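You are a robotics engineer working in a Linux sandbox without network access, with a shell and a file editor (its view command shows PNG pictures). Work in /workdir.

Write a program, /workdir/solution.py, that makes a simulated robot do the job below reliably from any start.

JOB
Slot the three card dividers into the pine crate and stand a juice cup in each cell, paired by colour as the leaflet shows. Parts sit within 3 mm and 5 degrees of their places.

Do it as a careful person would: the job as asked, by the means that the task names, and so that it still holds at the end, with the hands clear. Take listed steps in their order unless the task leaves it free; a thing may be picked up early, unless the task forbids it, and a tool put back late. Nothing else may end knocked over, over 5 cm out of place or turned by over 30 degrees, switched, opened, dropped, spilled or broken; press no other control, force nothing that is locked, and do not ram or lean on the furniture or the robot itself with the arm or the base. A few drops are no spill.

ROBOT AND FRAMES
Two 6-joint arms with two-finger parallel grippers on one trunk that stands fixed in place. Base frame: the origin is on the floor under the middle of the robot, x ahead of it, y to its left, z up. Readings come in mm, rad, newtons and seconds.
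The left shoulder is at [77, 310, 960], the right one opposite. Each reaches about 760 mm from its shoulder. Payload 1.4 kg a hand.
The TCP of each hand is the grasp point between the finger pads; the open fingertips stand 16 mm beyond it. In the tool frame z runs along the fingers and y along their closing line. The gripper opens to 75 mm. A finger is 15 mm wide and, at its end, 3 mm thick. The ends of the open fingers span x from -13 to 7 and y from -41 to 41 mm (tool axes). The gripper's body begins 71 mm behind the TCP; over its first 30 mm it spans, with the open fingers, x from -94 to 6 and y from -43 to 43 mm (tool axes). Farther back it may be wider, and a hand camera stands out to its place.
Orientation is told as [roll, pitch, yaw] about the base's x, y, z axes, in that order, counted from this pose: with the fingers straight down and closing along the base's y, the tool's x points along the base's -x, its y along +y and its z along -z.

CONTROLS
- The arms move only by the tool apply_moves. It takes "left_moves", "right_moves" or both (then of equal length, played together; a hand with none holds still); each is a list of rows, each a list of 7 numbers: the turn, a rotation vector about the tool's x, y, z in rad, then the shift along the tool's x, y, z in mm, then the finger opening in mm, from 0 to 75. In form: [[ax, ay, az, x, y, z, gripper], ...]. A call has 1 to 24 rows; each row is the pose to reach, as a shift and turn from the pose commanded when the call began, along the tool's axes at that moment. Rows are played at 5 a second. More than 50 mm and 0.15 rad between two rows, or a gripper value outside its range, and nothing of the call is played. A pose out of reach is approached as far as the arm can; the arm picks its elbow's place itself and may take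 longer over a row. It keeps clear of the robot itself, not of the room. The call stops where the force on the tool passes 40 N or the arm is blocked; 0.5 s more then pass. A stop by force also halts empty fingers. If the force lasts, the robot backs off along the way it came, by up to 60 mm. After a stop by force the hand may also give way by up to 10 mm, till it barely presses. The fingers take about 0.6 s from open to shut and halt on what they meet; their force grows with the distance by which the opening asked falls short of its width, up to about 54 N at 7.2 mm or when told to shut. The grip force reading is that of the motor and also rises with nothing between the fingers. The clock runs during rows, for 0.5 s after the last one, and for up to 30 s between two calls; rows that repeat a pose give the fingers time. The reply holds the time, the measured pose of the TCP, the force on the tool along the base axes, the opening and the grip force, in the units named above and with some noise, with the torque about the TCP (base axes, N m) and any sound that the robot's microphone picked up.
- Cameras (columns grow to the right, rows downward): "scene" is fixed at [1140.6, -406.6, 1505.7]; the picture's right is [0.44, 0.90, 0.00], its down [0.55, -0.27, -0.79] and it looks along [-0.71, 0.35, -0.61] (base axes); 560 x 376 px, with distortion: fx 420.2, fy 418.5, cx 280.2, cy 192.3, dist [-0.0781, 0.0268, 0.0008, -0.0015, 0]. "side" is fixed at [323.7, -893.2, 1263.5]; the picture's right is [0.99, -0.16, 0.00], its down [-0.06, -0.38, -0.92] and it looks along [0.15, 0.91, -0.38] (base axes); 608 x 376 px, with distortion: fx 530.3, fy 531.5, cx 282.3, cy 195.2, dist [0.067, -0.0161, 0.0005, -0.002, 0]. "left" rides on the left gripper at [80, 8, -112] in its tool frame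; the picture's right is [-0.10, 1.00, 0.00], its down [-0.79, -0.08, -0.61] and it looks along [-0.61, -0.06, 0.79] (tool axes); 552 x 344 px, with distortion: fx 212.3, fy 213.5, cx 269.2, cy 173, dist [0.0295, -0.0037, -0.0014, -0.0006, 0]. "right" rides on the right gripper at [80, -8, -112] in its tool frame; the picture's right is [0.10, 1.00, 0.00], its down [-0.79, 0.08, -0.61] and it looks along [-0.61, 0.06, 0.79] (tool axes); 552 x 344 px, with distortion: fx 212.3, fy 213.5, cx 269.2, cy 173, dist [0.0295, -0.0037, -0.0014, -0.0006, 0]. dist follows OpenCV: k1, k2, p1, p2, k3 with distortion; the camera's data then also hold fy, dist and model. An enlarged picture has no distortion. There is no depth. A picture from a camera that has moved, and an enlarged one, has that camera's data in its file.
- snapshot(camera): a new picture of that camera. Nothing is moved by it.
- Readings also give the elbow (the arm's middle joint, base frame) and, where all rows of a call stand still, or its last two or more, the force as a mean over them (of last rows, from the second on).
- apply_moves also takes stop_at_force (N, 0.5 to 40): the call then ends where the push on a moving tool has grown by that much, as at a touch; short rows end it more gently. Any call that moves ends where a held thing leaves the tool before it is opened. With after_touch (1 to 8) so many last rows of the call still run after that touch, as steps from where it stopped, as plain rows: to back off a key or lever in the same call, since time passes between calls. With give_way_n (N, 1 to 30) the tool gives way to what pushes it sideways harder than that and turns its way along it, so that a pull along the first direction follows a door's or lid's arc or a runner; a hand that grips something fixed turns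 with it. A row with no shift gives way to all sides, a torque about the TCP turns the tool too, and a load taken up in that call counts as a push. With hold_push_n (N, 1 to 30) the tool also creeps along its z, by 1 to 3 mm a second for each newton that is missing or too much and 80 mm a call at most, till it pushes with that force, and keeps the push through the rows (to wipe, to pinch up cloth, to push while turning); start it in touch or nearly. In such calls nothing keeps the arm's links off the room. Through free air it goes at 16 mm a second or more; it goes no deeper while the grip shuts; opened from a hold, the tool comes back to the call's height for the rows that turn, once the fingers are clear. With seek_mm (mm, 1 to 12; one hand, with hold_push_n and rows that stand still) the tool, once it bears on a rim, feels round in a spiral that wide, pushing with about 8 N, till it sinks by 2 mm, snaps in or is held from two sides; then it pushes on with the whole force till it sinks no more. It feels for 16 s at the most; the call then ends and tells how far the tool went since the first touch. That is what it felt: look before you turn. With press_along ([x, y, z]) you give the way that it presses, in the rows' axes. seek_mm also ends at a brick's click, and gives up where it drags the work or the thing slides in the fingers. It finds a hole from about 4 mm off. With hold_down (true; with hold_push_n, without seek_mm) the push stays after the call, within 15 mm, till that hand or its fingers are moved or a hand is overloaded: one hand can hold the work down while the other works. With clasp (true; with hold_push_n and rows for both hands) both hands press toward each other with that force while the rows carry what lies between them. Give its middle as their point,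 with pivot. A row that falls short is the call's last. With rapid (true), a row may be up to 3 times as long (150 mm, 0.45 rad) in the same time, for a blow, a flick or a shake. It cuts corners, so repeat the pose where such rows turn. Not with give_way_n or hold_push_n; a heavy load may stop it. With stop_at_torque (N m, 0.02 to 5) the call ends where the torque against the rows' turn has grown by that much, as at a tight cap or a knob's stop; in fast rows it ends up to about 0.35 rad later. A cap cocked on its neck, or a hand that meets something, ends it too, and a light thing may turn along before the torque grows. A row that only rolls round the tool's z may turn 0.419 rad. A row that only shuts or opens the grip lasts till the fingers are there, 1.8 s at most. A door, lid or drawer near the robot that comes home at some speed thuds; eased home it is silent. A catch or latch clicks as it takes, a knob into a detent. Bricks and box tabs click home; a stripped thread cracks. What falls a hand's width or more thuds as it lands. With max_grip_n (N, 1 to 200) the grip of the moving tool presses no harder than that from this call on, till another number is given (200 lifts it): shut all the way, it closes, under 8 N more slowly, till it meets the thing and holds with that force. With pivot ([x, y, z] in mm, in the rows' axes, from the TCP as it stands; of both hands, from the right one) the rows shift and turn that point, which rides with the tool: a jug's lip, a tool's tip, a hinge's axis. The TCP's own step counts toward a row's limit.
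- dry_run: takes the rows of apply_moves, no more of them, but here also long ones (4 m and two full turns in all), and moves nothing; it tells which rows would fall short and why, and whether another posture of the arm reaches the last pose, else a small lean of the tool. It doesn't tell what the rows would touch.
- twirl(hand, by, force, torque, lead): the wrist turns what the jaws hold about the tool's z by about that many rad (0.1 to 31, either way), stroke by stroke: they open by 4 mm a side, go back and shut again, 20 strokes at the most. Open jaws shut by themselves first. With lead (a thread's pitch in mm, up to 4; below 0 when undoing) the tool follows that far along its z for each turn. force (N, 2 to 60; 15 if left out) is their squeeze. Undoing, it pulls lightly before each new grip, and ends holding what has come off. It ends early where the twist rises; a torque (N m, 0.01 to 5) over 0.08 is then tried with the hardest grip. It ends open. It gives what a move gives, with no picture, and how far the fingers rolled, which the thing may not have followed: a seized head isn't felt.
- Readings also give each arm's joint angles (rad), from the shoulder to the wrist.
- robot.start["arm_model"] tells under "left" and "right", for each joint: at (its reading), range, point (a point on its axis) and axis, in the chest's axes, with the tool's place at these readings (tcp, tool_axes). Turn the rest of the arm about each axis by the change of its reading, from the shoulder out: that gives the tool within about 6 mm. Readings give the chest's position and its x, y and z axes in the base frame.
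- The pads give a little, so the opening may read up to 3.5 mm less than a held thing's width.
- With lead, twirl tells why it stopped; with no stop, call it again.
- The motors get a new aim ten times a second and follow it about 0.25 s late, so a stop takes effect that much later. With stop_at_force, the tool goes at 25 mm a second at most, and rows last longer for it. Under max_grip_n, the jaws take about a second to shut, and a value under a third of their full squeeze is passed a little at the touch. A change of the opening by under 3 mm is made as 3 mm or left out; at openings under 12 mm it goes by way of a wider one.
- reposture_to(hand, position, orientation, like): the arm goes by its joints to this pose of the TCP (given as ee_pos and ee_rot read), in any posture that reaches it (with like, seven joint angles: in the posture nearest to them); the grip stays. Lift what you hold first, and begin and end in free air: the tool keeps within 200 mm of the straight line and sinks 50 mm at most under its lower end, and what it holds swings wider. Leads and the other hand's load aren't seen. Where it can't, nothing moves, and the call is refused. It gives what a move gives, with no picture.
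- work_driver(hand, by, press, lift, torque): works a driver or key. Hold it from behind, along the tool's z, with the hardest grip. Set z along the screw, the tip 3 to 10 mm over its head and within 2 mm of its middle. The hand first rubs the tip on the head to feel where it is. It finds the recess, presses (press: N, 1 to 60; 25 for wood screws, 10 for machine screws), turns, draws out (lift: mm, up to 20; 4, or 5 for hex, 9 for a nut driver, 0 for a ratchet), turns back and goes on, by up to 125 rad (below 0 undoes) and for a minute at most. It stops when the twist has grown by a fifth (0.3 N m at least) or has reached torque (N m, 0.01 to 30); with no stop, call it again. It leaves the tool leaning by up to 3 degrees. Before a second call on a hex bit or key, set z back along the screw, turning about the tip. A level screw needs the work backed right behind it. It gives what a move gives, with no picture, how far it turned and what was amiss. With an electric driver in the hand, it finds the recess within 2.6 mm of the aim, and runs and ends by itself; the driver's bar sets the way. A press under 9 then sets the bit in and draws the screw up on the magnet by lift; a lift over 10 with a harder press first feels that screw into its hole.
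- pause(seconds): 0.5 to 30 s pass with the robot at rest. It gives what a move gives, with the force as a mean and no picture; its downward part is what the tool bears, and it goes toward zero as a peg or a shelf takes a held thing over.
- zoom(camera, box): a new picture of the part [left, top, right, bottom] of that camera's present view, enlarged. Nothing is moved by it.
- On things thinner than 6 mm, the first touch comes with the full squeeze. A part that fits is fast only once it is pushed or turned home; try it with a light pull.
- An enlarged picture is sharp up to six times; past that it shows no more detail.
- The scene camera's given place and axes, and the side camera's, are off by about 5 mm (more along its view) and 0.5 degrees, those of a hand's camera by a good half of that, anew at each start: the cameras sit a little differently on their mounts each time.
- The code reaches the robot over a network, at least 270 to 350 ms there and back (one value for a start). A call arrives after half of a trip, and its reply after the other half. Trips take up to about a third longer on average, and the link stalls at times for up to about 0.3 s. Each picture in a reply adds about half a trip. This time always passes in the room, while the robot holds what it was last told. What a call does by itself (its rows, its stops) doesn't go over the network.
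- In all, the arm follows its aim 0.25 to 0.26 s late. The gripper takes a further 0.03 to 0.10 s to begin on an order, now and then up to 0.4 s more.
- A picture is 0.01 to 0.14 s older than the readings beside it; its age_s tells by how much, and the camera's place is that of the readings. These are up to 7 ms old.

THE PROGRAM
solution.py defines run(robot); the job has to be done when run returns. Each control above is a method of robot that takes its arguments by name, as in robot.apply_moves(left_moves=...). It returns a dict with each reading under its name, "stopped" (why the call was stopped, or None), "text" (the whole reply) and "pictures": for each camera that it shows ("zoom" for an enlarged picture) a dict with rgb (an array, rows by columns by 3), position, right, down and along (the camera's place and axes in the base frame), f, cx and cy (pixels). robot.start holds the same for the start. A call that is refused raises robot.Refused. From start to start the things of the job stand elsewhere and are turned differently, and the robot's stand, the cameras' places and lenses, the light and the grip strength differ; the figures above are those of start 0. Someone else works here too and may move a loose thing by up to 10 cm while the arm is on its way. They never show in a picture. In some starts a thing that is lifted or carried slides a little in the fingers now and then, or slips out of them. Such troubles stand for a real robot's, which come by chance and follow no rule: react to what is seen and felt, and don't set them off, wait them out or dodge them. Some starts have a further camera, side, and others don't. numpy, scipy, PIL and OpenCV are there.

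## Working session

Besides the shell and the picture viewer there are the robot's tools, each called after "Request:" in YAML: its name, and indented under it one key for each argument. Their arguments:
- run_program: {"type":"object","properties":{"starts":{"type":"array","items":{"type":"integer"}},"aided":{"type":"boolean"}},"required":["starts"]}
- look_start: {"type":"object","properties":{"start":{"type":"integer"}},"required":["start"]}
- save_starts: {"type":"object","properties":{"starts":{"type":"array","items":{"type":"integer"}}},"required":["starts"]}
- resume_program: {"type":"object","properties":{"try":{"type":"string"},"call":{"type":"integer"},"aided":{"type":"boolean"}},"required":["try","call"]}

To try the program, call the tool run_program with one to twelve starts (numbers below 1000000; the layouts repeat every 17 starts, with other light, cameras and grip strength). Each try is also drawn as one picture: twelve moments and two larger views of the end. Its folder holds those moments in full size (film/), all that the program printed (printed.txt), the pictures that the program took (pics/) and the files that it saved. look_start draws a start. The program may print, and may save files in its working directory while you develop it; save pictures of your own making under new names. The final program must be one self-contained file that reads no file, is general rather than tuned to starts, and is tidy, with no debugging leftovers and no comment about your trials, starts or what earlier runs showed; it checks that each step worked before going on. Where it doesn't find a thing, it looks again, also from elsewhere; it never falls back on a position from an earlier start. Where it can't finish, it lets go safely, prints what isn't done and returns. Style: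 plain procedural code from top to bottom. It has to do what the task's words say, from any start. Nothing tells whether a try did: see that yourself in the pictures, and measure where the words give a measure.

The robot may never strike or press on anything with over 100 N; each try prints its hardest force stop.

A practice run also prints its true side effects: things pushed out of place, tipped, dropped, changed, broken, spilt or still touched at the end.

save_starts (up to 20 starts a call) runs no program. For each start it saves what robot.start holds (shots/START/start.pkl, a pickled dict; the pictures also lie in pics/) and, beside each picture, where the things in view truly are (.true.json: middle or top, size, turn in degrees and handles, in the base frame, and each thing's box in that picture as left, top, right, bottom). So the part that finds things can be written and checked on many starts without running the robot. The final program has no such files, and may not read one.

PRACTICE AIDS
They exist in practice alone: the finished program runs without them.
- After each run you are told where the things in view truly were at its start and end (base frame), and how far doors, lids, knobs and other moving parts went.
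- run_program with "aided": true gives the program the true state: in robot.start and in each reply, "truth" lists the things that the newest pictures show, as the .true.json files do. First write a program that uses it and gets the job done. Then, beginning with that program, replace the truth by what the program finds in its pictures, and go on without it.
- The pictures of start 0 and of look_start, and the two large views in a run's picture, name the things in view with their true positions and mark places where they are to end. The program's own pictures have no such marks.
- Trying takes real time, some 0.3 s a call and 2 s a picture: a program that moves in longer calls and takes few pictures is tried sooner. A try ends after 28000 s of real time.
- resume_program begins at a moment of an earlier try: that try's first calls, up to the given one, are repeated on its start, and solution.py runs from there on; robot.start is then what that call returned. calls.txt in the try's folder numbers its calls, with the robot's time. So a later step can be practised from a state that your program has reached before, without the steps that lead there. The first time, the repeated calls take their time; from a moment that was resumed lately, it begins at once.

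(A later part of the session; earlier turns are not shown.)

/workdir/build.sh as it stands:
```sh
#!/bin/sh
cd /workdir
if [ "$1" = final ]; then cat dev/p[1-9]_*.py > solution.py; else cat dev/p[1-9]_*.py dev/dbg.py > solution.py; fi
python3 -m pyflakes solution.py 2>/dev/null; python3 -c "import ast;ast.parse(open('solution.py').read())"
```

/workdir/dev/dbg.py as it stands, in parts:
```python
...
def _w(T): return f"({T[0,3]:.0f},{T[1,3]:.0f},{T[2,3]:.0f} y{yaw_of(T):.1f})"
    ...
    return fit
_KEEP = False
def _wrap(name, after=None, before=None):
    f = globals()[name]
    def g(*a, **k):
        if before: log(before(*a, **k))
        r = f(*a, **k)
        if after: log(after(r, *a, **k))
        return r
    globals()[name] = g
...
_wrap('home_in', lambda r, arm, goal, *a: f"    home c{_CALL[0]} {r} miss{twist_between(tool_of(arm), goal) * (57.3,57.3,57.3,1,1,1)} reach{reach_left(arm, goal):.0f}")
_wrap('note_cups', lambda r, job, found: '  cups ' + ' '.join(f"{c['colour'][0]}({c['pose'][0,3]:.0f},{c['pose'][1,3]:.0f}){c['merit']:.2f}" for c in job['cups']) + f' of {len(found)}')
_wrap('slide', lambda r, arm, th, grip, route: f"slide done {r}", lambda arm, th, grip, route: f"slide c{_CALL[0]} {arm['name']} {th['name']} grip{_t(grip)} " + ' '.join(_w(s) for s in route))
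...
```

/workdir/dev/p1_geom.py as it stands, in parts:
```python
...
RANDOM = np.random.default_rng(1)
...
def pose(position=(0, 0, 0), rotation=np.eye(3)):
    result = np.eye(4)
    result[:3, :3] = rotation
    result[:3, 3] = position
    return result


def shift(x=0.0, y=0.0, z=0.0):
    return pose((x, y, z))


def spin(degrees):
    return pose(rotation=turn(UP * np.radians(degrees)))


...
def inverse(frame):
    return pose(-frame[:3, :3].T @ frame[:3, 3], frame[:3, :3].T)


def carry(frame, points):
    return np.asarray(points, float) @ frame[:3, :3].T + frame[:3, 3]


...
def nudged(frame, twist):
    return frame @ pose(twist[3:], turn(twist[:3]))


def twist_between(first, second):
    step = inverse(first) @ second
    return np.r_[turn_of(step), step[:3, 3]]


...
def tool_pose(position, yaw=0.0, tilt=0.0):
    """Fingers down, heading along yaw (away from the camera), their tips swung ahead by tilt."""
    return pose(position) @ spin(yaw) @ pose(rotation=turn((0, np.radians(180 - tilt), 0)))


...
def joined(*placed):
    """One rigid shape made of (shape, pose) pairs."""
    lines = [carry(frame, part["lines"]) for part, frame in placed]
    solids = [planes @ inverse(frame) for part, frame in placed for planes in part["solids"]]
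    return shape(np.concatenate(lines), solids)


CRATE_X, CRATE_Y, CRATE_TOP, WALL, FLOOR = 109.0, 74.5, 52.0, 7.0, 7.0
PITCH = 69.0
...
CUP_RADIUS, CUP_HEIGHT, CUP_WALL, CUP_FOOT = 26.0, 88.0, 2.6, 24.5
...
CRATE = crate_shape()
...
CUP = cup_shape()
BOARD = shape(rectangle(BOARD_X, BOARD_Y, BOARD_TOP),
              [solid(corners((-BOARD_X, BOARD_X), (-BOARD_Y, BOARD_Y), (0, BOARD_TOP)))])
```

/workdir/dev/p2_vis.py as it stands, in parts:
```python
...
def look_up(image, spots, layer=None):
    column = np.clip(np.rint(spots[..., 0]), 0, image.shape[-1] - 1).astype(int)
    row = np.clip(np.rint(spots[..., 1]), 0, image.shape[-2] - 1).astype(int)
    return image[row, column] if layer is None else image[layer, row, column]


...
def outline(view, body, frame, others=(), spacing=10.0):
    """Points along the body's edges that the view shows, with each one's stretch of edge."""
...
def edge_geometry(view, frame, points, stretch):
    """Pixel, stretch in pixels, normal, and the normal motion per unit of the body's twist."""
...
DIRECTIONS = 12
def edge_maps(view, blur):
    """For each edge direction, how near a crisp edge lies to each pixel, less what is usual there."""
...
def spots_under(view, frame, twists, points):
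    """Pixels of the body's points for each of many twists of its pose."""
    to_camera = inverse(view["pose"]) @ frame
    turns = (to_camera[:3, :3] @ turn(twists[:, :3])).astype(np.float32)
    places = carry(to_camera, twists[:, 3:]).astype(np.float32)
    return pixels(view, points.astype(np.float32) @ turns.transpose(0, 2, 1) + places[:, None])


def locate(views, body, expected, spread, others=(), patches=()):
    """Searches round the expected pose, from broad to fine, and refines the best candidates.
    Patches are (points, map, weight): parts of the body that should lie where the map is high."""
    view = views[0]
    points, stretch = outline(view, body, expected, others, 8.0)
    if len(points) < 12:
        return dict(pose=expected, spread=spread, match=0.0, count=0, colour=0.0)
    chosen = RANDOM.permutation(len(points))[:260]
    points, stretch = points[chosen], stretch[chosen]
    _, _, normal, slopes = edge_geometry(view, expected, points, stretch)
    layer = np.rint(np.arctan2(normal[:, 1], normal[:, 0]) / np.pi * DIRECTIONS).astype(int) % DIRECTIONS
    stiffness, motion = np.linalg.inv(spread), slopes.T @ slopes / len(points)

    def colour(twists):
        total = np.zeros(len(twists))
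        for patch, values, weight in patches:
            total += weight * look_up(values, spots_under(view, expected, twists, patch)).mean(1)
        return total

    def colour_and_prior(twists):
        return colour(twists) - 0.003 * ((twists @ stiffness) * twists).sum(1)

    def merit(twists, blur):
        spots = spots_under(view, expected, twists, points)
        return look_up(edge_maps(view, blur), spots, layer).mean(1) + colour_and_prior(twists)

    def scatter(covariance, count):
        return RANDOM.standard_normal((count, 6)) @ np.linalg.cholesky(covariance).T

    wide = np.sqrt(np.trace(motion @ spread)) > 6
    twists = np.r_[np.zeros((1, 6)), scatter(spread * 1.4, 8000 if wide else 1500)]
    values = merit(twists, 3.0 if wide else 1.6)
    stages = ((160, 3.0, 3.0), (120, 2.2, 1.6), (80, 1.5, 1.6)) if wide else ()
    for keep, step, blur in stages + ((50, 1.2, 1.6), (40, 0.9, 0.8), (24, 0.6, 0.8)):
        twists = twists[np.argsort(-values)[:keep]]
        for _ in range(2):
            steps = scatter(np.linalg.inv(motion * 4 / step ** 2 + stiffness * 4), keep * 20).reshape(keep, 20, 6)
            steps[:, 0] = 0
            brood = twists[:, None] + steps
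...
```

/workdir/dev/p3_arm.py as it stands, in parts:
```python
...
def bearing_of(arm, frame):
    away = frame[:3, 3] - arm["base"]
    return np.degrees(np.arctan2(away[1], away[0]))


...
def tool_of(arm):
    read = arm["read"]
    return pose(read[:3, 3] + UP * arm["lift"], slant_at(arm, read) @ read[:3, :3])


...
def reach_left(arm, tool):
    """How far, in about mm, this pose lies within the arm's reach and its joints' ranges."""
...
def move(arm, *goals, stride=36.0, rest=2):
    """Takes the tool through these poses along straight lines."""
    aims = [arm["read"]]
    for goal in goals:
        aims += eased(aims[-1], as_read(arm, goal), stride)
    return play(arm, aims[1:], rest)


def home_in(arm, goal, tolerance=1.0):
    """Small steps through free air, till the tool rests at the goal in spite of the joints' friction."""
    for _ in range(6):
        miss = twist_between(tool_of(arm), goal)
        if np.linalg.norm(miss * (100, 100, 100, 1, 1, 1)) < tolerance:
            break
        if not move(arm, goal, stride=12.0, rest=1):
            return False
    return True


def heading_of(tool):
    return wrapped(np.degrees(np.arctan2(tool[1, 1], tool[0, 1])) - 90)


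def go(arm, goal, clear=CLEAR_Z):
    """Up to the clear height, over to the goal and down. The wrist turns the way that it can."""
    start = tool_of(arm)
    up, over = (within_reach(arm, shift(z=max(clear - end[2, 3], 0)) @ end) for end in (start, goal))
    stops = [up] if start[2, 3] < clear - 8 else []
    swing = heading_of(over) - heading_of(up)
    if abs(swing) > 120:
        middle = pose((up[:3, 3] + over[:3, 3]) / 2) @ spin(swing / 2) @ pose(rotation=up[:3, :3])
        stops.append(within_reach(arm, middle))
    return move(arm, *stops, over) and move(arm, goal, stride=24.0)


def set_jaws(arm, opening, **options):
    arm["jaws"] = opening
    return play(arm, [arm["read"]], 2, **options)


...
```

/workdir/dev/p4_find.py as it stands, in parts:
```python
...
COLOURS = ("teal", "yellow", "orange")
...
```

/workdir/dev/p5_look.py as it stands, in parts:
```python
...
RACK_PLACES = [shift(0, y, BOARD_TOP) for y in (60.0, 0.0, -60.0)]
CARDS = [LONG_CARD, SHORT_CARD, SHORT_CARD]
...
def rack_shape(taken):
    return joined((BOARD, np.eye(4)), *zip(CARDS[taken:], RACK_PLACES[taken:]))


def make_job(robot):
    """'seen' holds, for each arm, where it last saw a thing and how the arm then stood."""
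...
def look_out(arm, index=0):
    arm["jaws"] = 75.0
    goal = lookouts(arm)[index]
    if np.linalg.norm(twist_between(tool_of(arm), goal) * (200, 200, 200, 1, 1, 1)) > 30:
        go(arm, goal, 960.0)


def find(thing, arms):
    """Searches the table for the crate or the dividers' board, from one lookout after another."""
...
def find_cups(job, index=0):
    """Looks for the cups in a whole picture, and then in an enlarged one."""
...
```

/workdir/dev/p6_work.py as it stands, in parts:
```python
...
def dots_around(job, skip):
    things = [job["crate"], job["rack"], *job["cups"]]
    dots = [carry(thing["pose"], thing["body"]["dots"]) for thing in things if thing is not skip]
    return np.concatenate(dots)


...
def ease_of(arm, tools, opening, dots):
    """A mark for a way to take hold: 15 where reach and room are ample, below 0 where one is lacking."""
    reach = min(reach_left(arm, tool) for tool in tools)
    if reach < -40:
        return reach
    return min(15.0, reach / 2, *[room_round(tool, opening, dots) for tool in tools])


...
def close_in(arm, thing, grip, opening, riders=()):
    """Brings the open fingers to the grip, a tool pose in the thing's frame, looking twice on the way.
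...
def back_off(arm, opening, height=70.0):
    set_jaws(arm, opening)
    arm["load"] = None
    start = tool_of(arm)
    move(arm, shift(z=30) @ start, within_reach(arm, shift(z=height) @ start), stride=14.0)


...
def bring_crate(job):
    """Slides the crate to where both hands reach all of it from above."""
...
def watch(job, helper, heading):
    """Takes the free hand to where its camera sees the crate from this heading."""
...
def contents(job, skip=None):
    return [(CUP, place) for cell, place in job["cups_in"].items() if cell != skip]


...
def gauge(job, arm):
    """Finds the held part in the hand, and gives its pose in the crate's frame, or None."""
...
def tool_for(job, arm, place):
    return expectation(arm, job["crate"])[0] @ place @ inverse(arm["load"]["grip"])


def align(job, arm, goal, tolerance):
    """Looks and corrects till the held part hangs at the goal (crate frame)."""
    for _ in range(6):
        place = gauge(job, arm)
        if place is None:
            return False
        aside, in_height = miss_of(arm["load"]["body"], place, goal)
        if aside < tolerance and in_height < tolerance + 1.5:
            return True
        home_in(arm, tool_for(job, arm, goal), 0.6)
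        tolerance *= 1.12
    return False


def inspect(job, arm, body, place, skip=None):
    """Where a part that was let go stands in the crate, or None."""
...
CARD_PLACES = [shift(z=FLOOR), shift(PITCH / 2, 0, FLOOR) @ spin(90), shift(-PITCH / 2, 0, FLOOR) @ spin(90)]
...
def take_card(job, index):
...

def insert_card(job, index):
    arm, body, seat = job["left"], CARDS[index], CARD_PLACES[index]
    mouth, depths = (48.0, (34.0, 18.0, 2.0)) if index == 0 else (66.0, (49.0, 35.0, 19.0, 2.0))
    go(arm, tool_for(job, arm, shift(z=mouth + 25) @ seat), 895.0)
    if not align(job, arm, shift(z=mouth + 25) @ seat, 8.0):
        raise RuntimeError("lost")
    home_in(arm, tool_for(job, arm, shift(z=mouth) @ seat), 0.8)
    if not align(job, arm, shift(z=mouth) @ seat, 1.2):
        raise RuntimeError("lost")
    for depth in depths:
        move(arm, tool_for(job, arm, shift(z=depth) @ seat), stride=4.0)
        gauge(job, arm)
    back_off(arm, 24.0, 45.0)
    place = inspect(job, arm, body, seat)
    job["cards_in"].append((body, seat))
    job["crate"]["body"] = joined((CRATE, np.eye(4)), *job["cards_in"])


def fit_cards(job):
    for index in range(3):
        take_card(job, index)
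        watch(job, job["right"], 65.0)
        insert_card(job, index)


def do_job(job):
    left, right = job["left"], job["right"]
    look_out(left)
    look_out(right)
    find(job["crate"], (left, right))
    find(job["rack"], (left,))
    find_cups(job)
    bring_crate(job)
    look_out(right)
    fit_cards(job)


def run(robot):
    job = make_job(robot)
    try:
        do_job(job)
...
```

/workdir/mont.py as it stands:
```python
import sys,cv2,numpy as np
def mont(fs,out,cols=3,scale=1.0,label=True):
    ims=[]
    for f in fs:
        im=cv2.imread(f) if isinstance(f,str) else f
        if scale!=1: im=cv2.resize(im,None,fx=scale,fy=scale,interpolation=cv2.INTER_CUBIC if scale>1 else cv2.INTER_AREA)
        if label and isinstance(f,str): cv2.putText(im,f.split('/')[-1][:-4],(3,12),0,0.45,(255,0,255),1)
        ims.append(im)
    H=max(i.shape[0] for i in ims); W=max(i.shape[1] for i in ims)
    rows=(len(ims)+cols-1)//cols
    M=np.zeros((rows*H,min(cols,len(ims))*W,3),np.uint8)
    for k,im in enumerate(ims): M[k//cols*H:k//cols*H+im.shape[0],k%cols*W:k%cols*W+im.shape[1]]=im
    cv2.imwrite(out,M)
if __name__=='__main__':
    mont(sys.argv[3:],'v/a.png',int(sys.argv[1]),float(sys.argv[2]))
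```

```bash
cd /workdir && python3 - <<'E'
p=open('dev/p1_geom.py').read()
p=p.replace("CRATE_X, CRATE_Y, CRATE_TOP, WALL, FLOOR = 109.0, 74.5, 52.0, 7.0, 7.0","CRATE_X, CRATE_Y, CRATE_TOP, WALL, FLOOR = 109.0, 74.5, 52.0, 7.0, 6.0")
open('dev/p1_geom.py','w').write(p)

p=open('dev/p2_vis.py').read()
a=p.index("def locate(")
b=p.index("    def scatter(")
p=p[:a]+'''def locate(views, body, expected, spread, others=(), patches=()):
    """Searches round the expected pose, from broad to fine, and refines the best candidates.
    Patches are (points, map, weight): parts of the body that should lie where a map of the first view is high."""
    samples, slopes = [], np.zeros((0, 6))
    for view in views:
        points, stretch = outline(view, body, expected, others, 8.0)
        chosen = RANDOM.permutation(len(points))[:260 // len(views)]
        if len(chosen):
            _, _, normal, slope = edge_geometry(view, expected, points[chosen], stretch[chosen])
            layer = np.rint(np.arctan2(normal[:, 1], normal[:, 0]) / np.pi * DIRECTIONS).astype(int) % DIRECTIONS
            samples.append((view, points[chosen], layer))
            slopes = np.r_[slopes, slope]
    if len(slopes) < 12:
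        return dict(pose=expected, spread=spread, match=0.0, count=0, colour=0.0)
    stiffness, motion = np.linalg.inv(spread), slopes.T @ slopes / len(slopes)

    def colour(twists):
        total = np.zeros(len(twists))
        for patch, values, weight in patches:
            total += weight * look_up(values, spots_under(views[0], expected, twists, patch)).mean(1)
        return total

    def colour_and_prior(twists):
        return colour(twists) - 0.003 * ((twists @ stiffness) * twists).sum(1)

    def merit(twists, blur):
        edges = sum(look_up(edge_maps(view, blur), spots_under(view, expected, twists, points), layer).sum(1)
                    for view, points, layer in samples)
        return edges / len(slopes) + colour_and_prior(twists)

'''+p[b:]
open('dev/p2_vis.py','w').write(p)

p=open('dev/p3_arm.py').read()
a=p.index("def home_in("); b=p.index("def heading_of")
p=p[:a]+'''def home_in(arm, goal, tolerance=1.0):
    """Small steps through free air, till the tool rests at the goal in spite of the joints' friction."""
    for _ in range(9):
        miss = twist_between(tool_of(arm), goal)
        size = np.linalg.norm(miss * (100, 100, 100, 1, 1, 1))
        if size < tolerance:
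            break
        if not move(arm, nudged(tool_of(arm), miss * (1.0 if size > 5 else 0.6)), stride=12.0, rest=1):
            return False
    return True


def sink(arm, goal, stride=5.0):
    """Straight down to the goal, step by step, steering back to the line. Fails if something bars the way."""
    for _ in range(int(np.ceil(max(tool_of(arm)[2, 3] - goal[2, 3] - 1, 0) / stride))):
        start = tool_of(arm)
        drop = min(stride, start[2, 3] - goal[2, 3])
        on_line = shift(z=start[2, 3] - goal[2, 3]) @ goal
        if not move(arm, shift(z=-drop) @ nudged(start, 0.6 * twist_between(start, on_line)), stride=5.0, rest=1):
            return False
        arm["lag"] = 0.7 * arm.get("lag", 0.0) + tool_of(arm)[2, 3] - start[2, 3] + drop
        if arm["lag"] > 6:
            arm["lag"] = 0.0
            return False
    return True


'''+p[b:]
p=p.replace('''    for _ in range(int(np.ceil(max(tool_of(arm)[2, 3] - goal[2, 3] - 1, 0) / stride))):
        start = tool_of(arm)
''','''    lag = 0.0
    for _ in range(int(np.ceil(max(tool_of(arm)[2, 3] - goal[2, 3] - 1, 0) / stride))):
        start = tool_of(arm)
''').replace('''        arm["lag"] = 0.7 * arm.get("lag", 0.0) + tool_of(arm)[2, 3] - start[2, 3] + drop
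        if arm["lag"] > 6:
            arm["lag"] = 0.0
            return False
''','''        lag = 0.8 * lag + tool_of(arm)[2, 3] - start[2, 3] + drop
        if lag > 6.5:
            return False
''')
open('dev/p3_arm.py','w').write(p)

p=open('dev/p6_work.py').read()
a=p.index("def insert_card(")
p=p[:a]+'''def insert_card(job, index):
    arm, body, seat = job["left"], CARDS[index], CARD_PLACES[index]
    mouth, engaged = (50.0, 32.0) if index == 0 else (66.0, 50.0)
    go(arm, tool_for(job, arm, shift(z=mouth + 22) @ seat), 895.0)
    if not align(job, arm, shift(z=mouth + 22) @ seat, 12.0):
        raise RuntimeError("lost")
    home_in(arm, tool_for(job, arm, shift(z=mouth) @ seat), 0.9)
    if not align(job, arm, shift(z=mouth) @ seat, 1.5):
        raise RuntimeError("lost")
    for depth in (engaged, 2.0):
        sink(arm, tool_for(job, arm, shift(z=depth) @ seat))
        gauge(job, arm)
    back_off(arm, 24.0, 45.0)
    place = inspect(job, arm, body, seat)
    job["cards_in"].append((body, seat))
    job["crate"]["body"] = joined((CRATE, np.eye(4)), *job["cards_in"])


def fit_cards(job):
    for index in range(3):
        take_card(job, index)
        watch(job, job["right"], 65.0)
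        insert_card(job, index)


# ---------------------------------------------------------------- the cups

CUP_OPENING, CUP_FORCE, CELL_HEADING = 70.0, 10.0, 135.0
CELLS = [(colour, row) for row in (1, -1) for colour in COLOURS]


def cell_place(cell):
    """Seen from the label's side, the leaflet has teal on the left, yellow in the middle, orange on the right."""
    return shift((COLOURS.index(cell[0]) - 1) * PITCH, cell[1] * PITCH / 2, FLOOR) @ spin(CELL_HEADING)


def cup_grip(tilt):
    """The fingers' ends on the cup's top part, clear of the dividers when it stands in its cell."""
    return tool_pose((0, 0, CUP_HEIGHT - 13), 0, tilt) @ shift(1, 0, -8)


def plan_cup_grip(job, cup, cell):
    """Gives the mark, the heading and the tilt with which to take the cup and set it into the cell."""
    arm, dots, options = job["right"], dots_around(job, cup), []
    inside = np.concatenate([job["crate"]["body"]["dots"], *[carry(p, CUP["dots"]) for _, p in contents(job, cell)]])
    spot, bearing = pose(cup["pose"][:3, 3]), bearing_of(arm, cup["pose"])
    for tilt in range(15, 56, 5):
        there = cell_place(cell) @ cup_grip(tilt)
        if min(reach_left(arm, shift(z=z) @ job["crate"]["pose"] @ there) for z in (0, 105)) < 10:
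            continue
        for swing in range(-75, 76, 15):
            tool = spot @ spin(bearing + swing) @ cup_grip(tilt)
            ease = ease_of(arm, [tool, shift(z=60) @ tool], CUP_OPENING, dots)
            options.append((min(ease, 9) - 0.06 * abs(tilt - 20) - 0.03 * abs(swing), bearing + swing, tilt))
    return max(options)


def cup_riders(job, cup):
    return [(CUP, inverse(cup["pose"]) @ other["pose"]) for other in job["cups"] if other is not cup]


def take_cup(job):
    """Takes the nearest cup and tells its cell; the far row is filled first."""
    arm = job["right"]
    for attempt in range(8):
        if not job["cups"]:
            find_cups(job, attempt % 5)
            continue
        cup = min(job["cups"], key=lambda cup: np.linalg.norm(cup["pose"][:2, 3] - arm["base"][:2]))
        cell = next(cell for cell in CELLS if cell[0] == cup["colour"] and cell not in job["cups_in"])
        _, heading, tilt = plan_cup_grip(job, cup, cell)
        cup["pose"], cup["seen"] = pose(cup["pose"][:3, 3]) @ spin(heading), {}
        reached = close_in(arm, cup, cup_grip(tilt), CUP_OPENING, cup_riders(job, cup))
        job["cups"] = [other for other in job["cups"] if other is not cup]
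        if reached:
            set_jaws(arm, 0.0, max_grip_n=CUP_FORCE)
            arm["load"] = dict(body=CUP, grip=inverse(tool_of(arm)) @ cup["pose"], gauged=False)
            if move(arm, shift(z=50) @ tool_of(arm), stride=12.0) and 44 < arm["opening"] < 56:
                return cell
        back_off(arm, CUP_OPENING)
        find_cups(job)
    raise RuntimeError("no cup could be taken")


def stand_cup(job, cell):
    arm, seat = job["right"], cell_place(cell)
    go(arm, tool_for(job, arm, shift(z=100) @ seat), 935.0)
    if not align(job, arm, shift(z=100) @ seat, 12.0):
        raise RuntimeError("lost")
    home_in(arm, tool_for(job, arm, shift(z=72) @ seat), 1.5)
    if not align(job, arm, shift(z=72) @ seat, 3.5):
        raise RuntimeError("lost")
    sink(arm, tool_for(job, arm, shift(z=5) @ seat), 12.0)
    home_in(arm, tool_for(job, arm, shift(z=4) @ seat), 0.9)
    if not align(job, arm, shift(z=4) @ seat, 1.3):
        raise RuntimeError("lost")
    sink(arm, tool_for(job, arm, shift(z=-0.5) @ seat), 2.5)
    gauge(job, arm)
    back_off(arm, 62.0, 45.0)
    job["cups_in"][cell] = inspect(job, arm, CUP, seat, cell)


def stand_cups(job):
    while len(job["cups_in"]) < len(CELLS):
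        cell = take_cup(job)
        watch(job, job["left"], -55.0)
        stand_cup(job, cell)


def do_job(job):
    left, right = job["left"], job["right"]
    look_out(left)
    look_out(right)
    find(job["crate"], (left, right))
    find(job["rack"], (left,))
    find_cups(job)
    bring_crate(job)
    look_out(right)
    fit_cards(job)
    look_out(left)
    find_cups(job)
    stand_cups(job)
    look_out(right)
    look_out(left)


def run(robot):
    job = make_job(robot)
    try:
        do_job(job)
    except RuntimeError as trouble:
        print("Not done:", trouble)
'''
p=p.replace("home_in(arm, tool_for(job, arm, goal), 0.6)","home_in(arm, tool_for(job, arm, goal), 0.8)")
open('dev/p6_work.py','w').write(p)

p=open('dev/p5_look.py').read()
p=p.replace('''    return joined((BOARD, np.eye(4)), *zip(CARDS[taken:], RACK_PLACES[taken:]))''','''    return joined((BOARD, np.eye(4)), *zip(CARDS[taken:], RACK_PLACES[taken:]))''')
open('dev/p5_look.py','w').write(p)
E
sed -i 's/^_KEEP = False/_KEEP = True/' dev/dbg.py
python3 - <<'E'
p=open('/workdir/dev/dbg.py').read()
p=p.replace("_wrap('note_cups'","_wrap('sink', lambda r, arm, goal, *a: f\"    sink c{_CALL[0]} {r} miss{(tool_of(arm)[:3,3]-goal[:3,3])} F{np.array(_TRUTH['last'][arm['name']+'_wrist_force'])}\")\n_wrap('plan_cup_grip', lambda r, job, cup, cell: f\"  plan {cell} {_w(cup['pose'])} {np.array(r)}\")\n_wrap('note_cups'")
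open('/workdir/dev/dbg.py','w').write(p)
E
./build.sh
```

```text
(no output)
```

Request:
run_program:
  starts: [1,2,10,16]
  aided: true

```text
start 1: the program ran to its end; ended at 911 s after 541 calls; force stops 0; side effects: none; picture: runs/009_start1/film.png
truly, at the start (base frame, mm): pine cup crate middle [526.0, 204.0, 766.0], turned -62.0 degrees; long divider middle [473.0, 473.0, 777.0], turned -72.0 degrees; short divider middle [359.0, 436.0, 777.0], turned -72.0 degrees; short divider middle [416.0, 454.0, 777.0], turned -72.0 degrees; juice cup middle [577.0, -231.0, 790.0], turned -87.0 degrees; juice cup middle [487.0, -148.0, 790.0], turned -87.0 degrees; juice cup middle [663.0, -227.0, 790.0], turned -87.0 degrees; juice cup middle [573.0, -143.0, 790.0], turned -87.0 degrees; juice cup middle [491.0, -235.0, 790.0], turned -87.0 degrees; juice cup middle [659.0, -139.0, 790.0], turned -87.0 degrees; divider board middle [416.0, 454.0, 751.0], turned -72.0 degrees
truly, at the end (base frame, mm): pine cup crate middle [342.0, 15.0, 766.0], turned -90.0 degrees; long divider middle [342.0, 15.0, 777.0], turned -90.0 degrees; short divider middle [342.0, 49.0, 777.0], turned 0.0 degrees; short divider middle [342.0, -20.0, 777.0], turned 0.0 degrees; juice cup middle [306.0, 82.0, 790.0], turned -48.0 degrees; juice cup middle [376.0, 82.0, 790.0], turned -60.0 degrees; juice cup middle [310.0, 15.0, 790.0], turned -47.0 degrees; juice cup middle [379.0, 18.0, 790.0], turned -59.0 degrees; juice cup middle [378.0, -54.0, 790.0], turned -47.0 degrees; juice cup middle [310.0, -51.0, 790.0], turned -56.0 degrees; divider board middle [428.0, 458.0, 751.0], turned -72.0 degrees; cup board middle [575.0, -187.0, 743.0],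 turned -87.0 degrees

start 2: the program ran to its end; ended at 743 s after 444 calls; force stops 0; side effects: crate cup0 is still touched; picture: runs/009_start2/film.png
truly, at the start (base frame, mm): pine cup crate middle [544.0, -25.0, 766.0], turned -106.0 degrees; long divider middle [638.0, 305.0, 777.0], turned -107.0 degrees; short divider middle [524.0, 340.0, 777.0], turned -107.0 degrees; short divider middle [581.0, 323.0, 777.0], turned -107.0 degrees; juice cup middle [460.0, -432.0, 790.0], turned -109.0 degrees; juice cup middle [407.0, -321.0, 790.0], turned -109.0 degrees; juice cup middle [542.0, -460.0, 790.0], turned -109.0 degrees; juice cup middle [489.0, -349.0, 790.0], turned -109.0 degrees; juice cup middle [379.0, -404.0, 790.0], turned -109.0 degrees; juice cup middle [570.0, -377.0, 790.0], turned -109.0 degrees; divider board middle [581.0, 323.0, 751.0], turned -107.0 degrees; cup board middle [474.0, -391.0, 743.0], turned -109.0 degrees
truly, at the end (base frame, mm): pine cup crate middle [352.0, -7.0, 766.0], turned -90.0 degrees; long divider middle [352.0, -7.0, 777.0], turned 90.0 degrees; short divider middle [352.0, 27.0, 777.0], turned -180.0 degrees; short divider middle [352.0, -42.0, 777.0], turned -180.0 degrees; juice cup middle [315.0, 59.0, 835.0], turned -46.0 degrees; juice cup middle [387.0, 61.0, 790.0], turned -60.0 degrees; juice cup middle [542.0, -460.0, 790.0], turned -109.0 degrees; juice cup middle [489.0, -349.0, 790.0], turned -109.0 degrees; juice cup middle [386.0, -74.0, 790.0], turned -49.0 degrees; juice cup middle [570.0, -377.0, 790.0], turned -109.0 degrees; divider board middle [571.0, 300.0, 751.0], turned -107.0 degrees
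Not done: lost

start 10: the program ran to its end; ended at 657 s after 397 calls; force stops 0; side effects: crate cup0 is still touched; picture: runs/009_start10/film.png
truly, at the start (base frame, mm): pine cup crate middle [537.0, 145.0, 766.0], turned -72.0 degrees; long divider middle [479.0, 514.0, 777.0], turned -74.0 degrees; short divider middle [363.0, 482.0, 777.0], turned -74.0 degrees; short divider middle [421.0, 498.0, 777.0], turned -74.0 degrees; juice cup middle [547.0, -200.0, 790.0], turned -89.0 degrees; juice cup middle [460.0, -114.0, 790.0], turned -89.0 degrees; juice cup middle [633.0, -199.0, 790.0], turned -89.0 degrees; juice cup middle [546.0, -112.0, 790.0], turned -89.0 degrees; juice cup middle [461.0, -202.0, 790.0], turned -89.0 degrees; juice cup middle [632.0, -111.0, 790.0], turned -89.0 degrees; divider board middle [421.0, 498.0, 751.0], turned -74.0 degrees
truly, at the end (base frame, mm): pine cup crate middle [295.0, -12.0, 766.0], turned -88.0 degrees; long divider middle [295.0, -12.0, 777.0], turned 92.0 degrees; short divider middle [293.0, 23.0, 777.0], turned -178.0 degrees; short divider middle [296.0, -46.0, 777.0], turned -178.0 degrees; juice cup middle [258.0, 59.0, 837.0], turned -57.0 degrees; juice cup middle [327.0, 58.0, 790.0], turned -67.0 degrees; juice cup middle [633.0, -199.0, 790.0], turned -89.0 degrees; juice cup middle [546.0, -112.0, 790.0], turned -89.0 degrees; juice cup middle [329.0, -83.0, 790.0], turned -56.0 degrees; juice cup middle [632.0, -111.0, 790.0], turned -89.0 degrees; cup board middle [547.0, -156.0, 743.0], turned -89.0 degrees; gas lantern tank middle [465.0, -5.0, 587.0], turned -166.0 degrees
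Not done: lost

start 16: the program ran to its end; ended at 991 s after 599 calls; force stops 0; side effects: none; picture: runs/009_start16/film.png
truly, at the start (base frame, mm): pine cup crate middle [561.0, -102.0, 766.0], turned -75.0 degrees; long divider middle [670.0, 279.0, 777.0], turned -81.0 degrees; short divider middle [551.0, 260.0, 777.0], turned -81.0 degrees; short divider middle [610.0, 269.0, 777.0], turned -81.0 degrees; juice cup middle [449.0, -448.0, 790.0], turned -104.0 degrees; juice cup middle [388.0, -341.0, 790.0], turned -104.0 degrees; juice cup middle [532.0, -469.0, 790.0], turned -104.0 degrees; juice cup middle [471.0, -363.0, 790.0], turned -104.0 degrees; juice cup middle [366.0, -427.0, 790.0], turned -104.0 degrees; juice cup middle [554.0, -384.0, 790.0], turned -104.0 degrees; cup board middle [460.0, -405.0, 743.0], turned -104.0 degrees
truly, at the end (base frame, mm): pine cup crate middle [350.0, -13.0, 766.0], turned -88.0 degrees; long divider middle [350.0, -13.0, 777.0], turned -88.0 degrees; short divider middle [349.0, 21.0, 777.0], turned 2.0 degrees; short divider middle [352.0, -47.0, 777.0], turned 2.0 degrees; juice cup middle [315.0, 55.0, 790.0], turned -33.0 degrees; juice cup middle [378.0, 57.0, 790.0], turned -52.0 degrees; juice cup middle [316.0, -14.0, 790.0], turned -34.0 degrees; juice cup middle [382.0, -14.0, 790.0], turned -55.0 degrees; juice cup middle [385.0, -81.0, 790.0], turned -35.0 degrees; juice cup middle [314.0, -87.0, 790.0], turned -47.0 degrees; cup board middle [460.0, -405.0, 743.0], turned -104.0 degrees; divider board middle [591.0, 288.0, 751.0], turned -79.0 degrees
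```

```bash
cd /workdir && tail -qn1 runs/009_*/log.txt; awk '/take_cup/{c++} c>=1' runs/009_start2/log.txt | grep -v "sight.*OK\|home" | cut -c1-150 | head -120
```

```text
end t=1979 calls 541 fits 203
end t=1449 calls 397 fits 136
end t=2022 calls 599 fits 212
end t=1629 calls 444 fits 139
take_cup c238 [] t=943
  plan ('orange', 1) (380,-404,746 y0.0) [  9.  -17.9  20. ]
      f74 c241 m0.56 col0.35 n116 d[-0.6 -1.9 -0.2][ 6.1 -6.1  0.3]
      f75 c244 m0.57 col0.29 n151 d[ 0.1  0.2 -0.1][ 1.9 -2.  -0.6]
  jaws right 0.0 -> 51.2 c252 grip 12.2 F[-2.   0.9  0.5]
stand_cup c255 [('orange', 1)] t=999
      f76 c258 m0.61 col0.22 n374 d[-1.7 -0.1 -0.3][-2.5 -7.5  2.1]
      f77 c259 m0.68 col0.30 n279 d[ 1.6 -0.3  0.5][11.8  0.4  3.1]
      f78 c259 m0.50 col0.00 n112 d[ 0.3 -1.  -0. ][1.2 0.  1.7]
  gauge (73.4,37.0,107.0 r[  1.6  -1.7 135.5]) grip(23.9,1.5,76.3 r[   0.1 -160.8    0.7]) F[-0.2  0.3  1.1] op51.0
      f79 c262 m0.59 col0.16 n429 d[-0.   0.1  0.1][-2.2 -1.2 -0.1]
      f80 c263 m0.66 col0.29 n349 d[0. 0. 0.][-0.1 -0.  -0.1]
      f81 c263 m0.52 col0.00 n126 d[-0.1 -0.1 -0. ][ 0.  -0.2  0.2]
  gauge (71.0,36.5,77.9 r[ -0.1  -0.1 135.3]) grip(23.8,1.2,76.1 r[   0.1 -160.9    0.6]) F[-3.2 -2.  -2.3] op51.0
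    sink c269 True miss[-1.1 -0.4 -0.8] F[-0.2 -0.1  1.2]
      f82 c276 m0.57 col0.11 n439 d[-0.1 -0.   0.3][-0.  -0.6  0.1]
      f83 c277 m0.67 col0.29 n438 d[ 0. -0. -0.][0.1 0.  0.1]
      f84 c277 m0.58 col0.00 n87 d[-0.1  1.4 -0. ][-1.5 -0.9 -1.3]
  gauge (71.0,35.0,8.8 r[ -1.5   0.4 134.9]) grip(25.7,0.3,76.9 r[   0.1 -159.5    0.5]) F[ 1.9  1.8 -1.6] op51.0
      f85 c280 m0.56 col0.13 n469 d[-0.   0.2 -0.1][-0.2 -0.1  1. ]
      f86 c281 m0.67 col0.29 n438 d[ 0. -0. -0.][ 0.1  0.  -0.1]
      f87 c281 m0.60 col0.00 n90 d[ 0.  -0.1  0. ][ 0.1  0.7 -0. ]
  gauge (69.5,34.5,9.3 r[ -0.2  -0.2 135.1]) grip(25.6,1.0,76.9 r[   0.1 -159.6    0.6]) F[ 2.6  1.9 -1.1] op51.0
    sink c283 True miss[0.2 0.7 1. ] F[-0.4  0.   0.7]
      f88 c284 m0.57 col0.11 n479 d[ 0.1 -0.2 -0.2][ 1.1  1.2 -0.6]
      f89 c285 m0.66 col0.29 n439 d[0. 0. 0.][-0.1  0.1 -0.2]
      f90 c285 m0.60 col0.00 n90 d[ 0.   0.1 -0. ][-0.4  0.2  0.2]
  gauge (67.1,34.0,7.1 r[  0.5   0.2 135.3]) grip(25.9,1.2,76.6 r[   0.1 -159.5    0.6]) F[-0.4  0.   0.7] op51.0
  jaws right 62.0 -> 62.0 c286 grip 0.1 F[-0.8  0.   1.7]
      f91 c288 m0.56 col0.17 n535 d[ 0.1  0.1 -0.1][0.4 0.5 1.3]
      f92 c289 m0.66 col0.29 n439 d[ 0. -0. -0.][ 0.1  0.  -0. ]
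      f93 c289 m0.63 col0.00 n141 d[ 0.   0.1 -0. ][0.4 1.9 0.3]
  inspect (67.3,33.5,6.3 r[ -0.1   0.  135. ])
take_cup c289 [] t=1128
  plan ('teal', 1) (407,-319,746 y0.0) [ 9.  -3.1 20. ]
      f94 c292 m0.53 col0.33 n117 d[-0.6 -1.  -0.4][ 4.6 -7.  -3.6]
      f95 c295 m0.55 col0.32 n149 d[ 0.  -0.1 -0. ][ 2.7  1.6 -0.6]
  jaws right 0.0 -> 49.6 c302 grip 12.7 F[-0.7 -0.2  0.3]
stand_cup c303 [('teal', 1)] t=1174
      f96 c306 m0.59 col0.00 n210 d[-0.9  0.3  0.1][-2.3 -9.6  5.3]
      f97 c307 m0.67 col0.29 n365 d[0. 0. 0.][ 0.  -0.  -0.1]
      f98 c307 m0.55 col0.00 n121 d[ 0.4 -3.2 -0. ][ 4.9 -0.4 -0.6]
  gauge (-68.8,43.4,100.1 r[  3.3  -1.7 135.1]) grip(20.5,1.0,81.2 r[   0.2 -163.4    0.6]) F[-3.  -2.7 -2.7] op49.6
      f99 c310 m0.59 col0.00 n285 d[-0.3 -0.2 -0.1][-0.6 -1.7 -0.1]
      f100 c311 m0.66 col0.29 n388 d[0. 0. 0.][-0.1  0.   0.1]
      f101 c311 m0.53 col0.00 n139 d[ 0.2  0.1 -0. ][0.  0.  0.1]
  gauge (-68.0,37.1,79.3 r[  0.8  -0.4 135.3]) grip(20.4,1.0,81.1 r[   0.2 -163.4    0.9]) F[ 0.1 -0.4  0.9] op49.6
    sink c317 True miss[-0.   0.7 -0.4] F[-0.2 -0.1  0.6]
      f102 c324 m0.56 col-0.01 n436 d[ 0.1 -0.3 -0.2][-0.8  0.2  1.1]
      f103 c325 m0.67 col0.29 n417 d[-0.  0. -0.][ 0.1 -0.1  0.1]
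      f104 c325 m0.61 col0.00 n85 d[-0.   0.3  0. ][-2.   0.4  1. ]
  gauge (-67.7,33.0,9.7 r[  0.3   0.3 135.1]) grip(22.1,1.5,79.6 r[   0.2 -163.1    0.9]) F[ 2.4  2.  -1.1] op49.6
      f105 c334 m0.56 col0.00 n431 d[ 0. -0.  0.][-0.6  0.1  0.4]
      f106 c335 m0.68 col0.29 n417 d[ 0.  0. -0.][-0.  -0.   0.1]
      f107 c335 m0.64 col0.00 n89 d[ 0.   0.2 -0. ][-0.5  0.2  0.2]
  gauge (-68.5,34.6,10.4 r[ -0.    0.2 135. ]) grip(22.5,1.6,79.2 r[   0.2 -162.9    1. ]) F[ 3.3  3.1 -1.8] op49.6
    sink c337 True miss[-0.1  0.4  1.5] F[ 2.5  1.8 -0.6]
      f108 c338 m0.56 col0.00 n430 d[ 0.1  0.  -0. ][ 0.1 -0.4 -0.4]
      f109 c339 m0.67 col0.29 n415 d[0. 0. 0.][0. 0. 0.]
      f110 c339 m0.66 col0.00 n87 d[ 0.   0.3 -0. ][-0.6 -0.   0.2]
  gauge (-69.0,34.9,7.8 r[ -0.1  -0.  134.6]) grip(23.0,1.6,78.9 r[   0.2 -162.6    1. ]) F[ 2.5  1.8 -0.6] op49.6
  jaws right 62.0 -> 61.6 c340 grip 0.0 F[ 3.2  2.4 -0.3]
      f111 c342 m0.56 col0.00 n326 d[ 0.3  0.1 -0.2][0.4 1.1 0.2]
      f112 c343 m0.68 col0.29 n418 d[-0. -0.  0.][-0.1 -0.   0. ]
      f113 c343 m0.64 col0.00 n133 d[ 0.4 -0.1 -0. ][-0.  -0.3  0.1]
  inspect (-68.8,34.7,6.1 r[  0.3   0.5 135. ])
take_cup c343 [] t=1326
  plan ('teal', -1) (457,-431,746 y0.0) [  9.  -18.3  20. ]
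      f114 c347 m0.56 col0.39 n113 d[-0.9 -0.8 -0.7][ 8.1 -8.6 -3.6]
      f115 c350 m0.53 col0.36 n151 d[-0.2  0.1 -0.1][ 2.2 -0.8 -0.7]
  jaws right 0.0 -> 51.2 c355 grip 11.9 F[ 1.3 -0.3  2.5]
stand_cup c356 [('teal', -1)] t=1371
      f116 c360 m0.59 col0.02 n305 d[-1.7  0.2  0.3][ 1.2 -6.9  2.4]
      f117 c361 m0.70 col0.29 n290 d[0. 0. 0.][-0.2  0.1 -0.1]
      f118 c361 m0.47 col0.00 n138 d[0.5 0.6 0. ][1.  1.1 0. ]
  gauge (-69.3,-32.4,103.4 r[ -0.9  -0.9 134.5]) grip(24.3,1.9,78.6 r[   0.3 -159.3    0.9]) F[ 1.  -0.7  1.2] op51.2
      f119 c365 m0.56 col0.05 n388 d[-0.  -0.  -0.3][0.8 1.7 1.2]
      f120 c366 m0.69 col0.30 n311 d[-0. -0. -0.][ 0.  -0.1  0.1]
      f121 c366 m0.50 col0.00 n142 d[ 0.2 -0.1 -0. ][ 0.  -0.  -0.1]
  gauge (-70.2,-35.7,75.5 r[  0.4   0.3 135.2]) grip(24.3,1.9,78.7 r[   0.4 -159.4    1.2]) F[-1.  -0.2 -2.8] op51.2
    sink c369 False miss[-0.9  0.2 37.7] F[0.  0.5 0.5]
      f122 c379 m0.56 col0.08 n450 d[-0.5 -0.   0.2][ 0.4 -0.9 -0.2]
      f123 c380 m0.67 col0.29 n290 d[ 0. -0.  0.][ 0.1  0.  -0. ]
      f124 c380 m0.52 col0.00 n139 d[ 0.2  0.1 -0. ][-0.1 -0.   0. ]
  gauge (-69.8,-34.6,48.8 r[  0.6  -0.1 135. ]) grip(24.4,1.9,78.6 r[   0.4 -159.3    1.5]) F[-0.6 -0.1 -0.7] op51.2
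      f125 c390 m0.57 col0.08 n456 d[-0.  0. -0.][-0.  -0.   0.1]
      f126 c391 m0.67 col0.29 n290 d[-0. -0. -0.][ 0.   0.  -0.1]
      f127 c391 m0.53 col0.00 n139 d[ 0.1 -0.  -0. ][ 0.3  0.  -0.1]
  gauge (-70.0,-34.4,48.6 r[  0.6  -0.  135. ]) grip(24.1,1.9,78.8 r[   0.5 -159.4    1.6]) F[-0.6  0.4  0.6] op51.2
      f128 c401 m0.57 col0.08 n456 d[-0.  0.  0.][-0.1 -0.   0. ]
      f129 c402 m0.68 col0.29 n292 d[-0.  0. -0.][-0.   0.  -0.1]
      f130 c402 m0.50 col0.00 n139 d[-0.   0.2 -0. ][-0.8  0.   0.3]
  gauge (-69.5,-34.9,48.7 r[  0.4   0.  135. ]) grip(24.8,1.9,78.3 r[   0.5 -159.2    1.6]) F[0.8 0.5 0.5] op51.2
      f131 c412 m0.56 col0.08 n454 d[ 0.  0. -0.][-0.  0. -0.]
      f132 c413 m0.67 col0.29 n292 d[ 0. -0.  0.][-0.  0. -0.]
      f133 c413 m0.51 col0.00 n139 d[ 0.1 -0.2  0. ][ 0.6  0.1 -0.1]
  gauge (-69.9,-34.7,48.6 r[  0.6   0.1 135. ]) grip(24.3,2.1,78.6 r[   0.5 -159.3    1.8]) F[0.4 0.  0.9] op51.2
      f134 c423 m0.56 col0.08 n454 d[ 0. -0. -0.][ 0.  0. -0.]
      f135 c424 m0.67 col0.29 n292 d[ 0. -0.  0.][0.1 0.  0. ]
      f136 c424 m0.51 col0.00 n139 d[ 0.   0.1 -0. ][-0.2  0.1  0.1]
  gauge (-69.8,-34.9,48.7 r[  0.5   0.2 135. ]) grip(24.5,2.1,78.5 r[   0.5 -159.2    1.8]) F[-0.2 -0.8  0. ] op51.2
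      f137 c434 m0.56 col0.08 n455 d[-0.  0.  0.][-0.  -0.   0.1]
      f138 c435 m0.68 col0.29 n292 d[ 0. -0.  0.][ 0.1  0.  -0. ]
      f139 c435 m0.49 col0.00 n139 d[ 0.  -0.1  0. ][ 0.3 -0.  -0.1]
  gauge (-70.0,-34.6,48.5 r[  0.6   0.2 135. ]) grip(24.3,2.1,78.7 r[   0.5 -159.4    1.9]) F[-0.7 -0.1  0.4] op51.2
end t=1629 calls 444 fits 139
```

```bash
cd /workdir && python3 - <<'E'
import cv2,numpy as np
from mont import mont
R='runs/009_start2/'
ims=[cv2.imread(R+f'f{k:03d}.jpg') for k in (78,93,124)]
mont(ims,'v/a.png',1,1.3)
E
cp v/a.png v/b.png; python3 mont.py 2 1 runs/009_start2/film/11*.png runs/009_start10/film/11*.png; grep -h "inspect\|take_cup\|plan" runs/009_start1/log.txt runs/009_start16/log.txt | cut -c1-100
```

```text
  inspect (-0.4,-0.4,6.4 r[ 0.5 -0.1  0. ])
  inspect (34.5,-0.4,6.8 r[ 0.3  0.6 89.9])
  inspect (-34.8,-1.0,6.6 r[ 0.4  0.2 90.1])
take_cup c203 [] t=802
  plan ('orange', 1) (503,-237,746 y0.0) [ 9.   8.1 20. ]
  inspect (68.8,34.7,6.2 r[  0.1   0.4 135. ])
take_cup c260 [] t=998
  plan ('teal', 1) (488,-151,746 y0.0) [ 9.  19.2 20. ]
  inspect (-67.5,34.3,5.8 r[  0.7   0.2 135. ])
take_cup c319 [] t=1216
  plan ('teal', -1) (575,-230,746 y0.0) [ 8.7  7.7 25. ]
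  inspect (-67.3,-36.0,6.1 r[  0.5  -0.1 135. ])
take_cup c370 [] t=1422
  plan ('yellow', 1) (576,-144,746 y0.0) [ 8.4 16.8 30. ]
  inspect (-2.2,35.6,6.2 r[ -0.3   0.6 135. ])
take_cup c424 [] t=1609
  plan ('yellow', -1) (678,-224,746 y0.0) [ 7.5  7.1 45. ]
  inspect (0.0,-33.9,6.5 r[  0.1   0.6 135. ])
take_cup c480 [] t=1821
  plan ('orange', -1) (664,-135,746 y0.0) [ 7.5 15.3 45. ]
  inspect (68.0,-34.2,6.5 r[ -1.7   0.5 135. ])
  inspect (-0.5,-0.2,6.3 r[ 0.6 -0.3  0.1])
  inspect (34.1,0.4,5.8 r[-0.4 -0.2 90. ])
  inspect (-34.2,0.1,6.4 r[ 0.7  0.4 89.9])
take_cup c253 [] t=956
  plan ('teal', 1) (391,-338,746 y0.0) [ 9.  -6.6 20. ]
  inspect (-68.8,32.5,6.2 r[  0.3  -0.7 135. ])
take_cup c322 [] t=1196
  plan ('orange', 1) (372,-425,746 y0.0) [  9.  -21.8  20. ]
  inspect (68.9,34.4,5.0 r[  0.7  -0.9 135. ])
take_cup c381 [] t=1396
  plan ('yellow', 1) (479,-364,746 y0.0) [ 9.  -8.6 20. ]
  inspect (2.5,30.3,5.8 r[  0.5   1.3 135.1])
take_cup c428 [] t=1557
  plan ('teal', -1) (457,-449,746 y0.0) [  9.  -20.6  20. ]
  inspect (-68.5,-33.4,6.6 r[ -0.6   0.4 135. ])
take_cup c467 [] t=1706
  plan ('yellow', -1) (551,-478,746 y0.0) [  9. -20.  20.]
  inspect (0.3,-34.2,6.6 r[  0.2  -0.2 135. ])
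take_cup c525 [] t=1852
  plan ('orange', -1) (563,-400,746 y0.0) [  9.  -11.2  20. ]
  inspect (70.6,-36.7,6.1 r[  1.3  -1.1 135. ])
```

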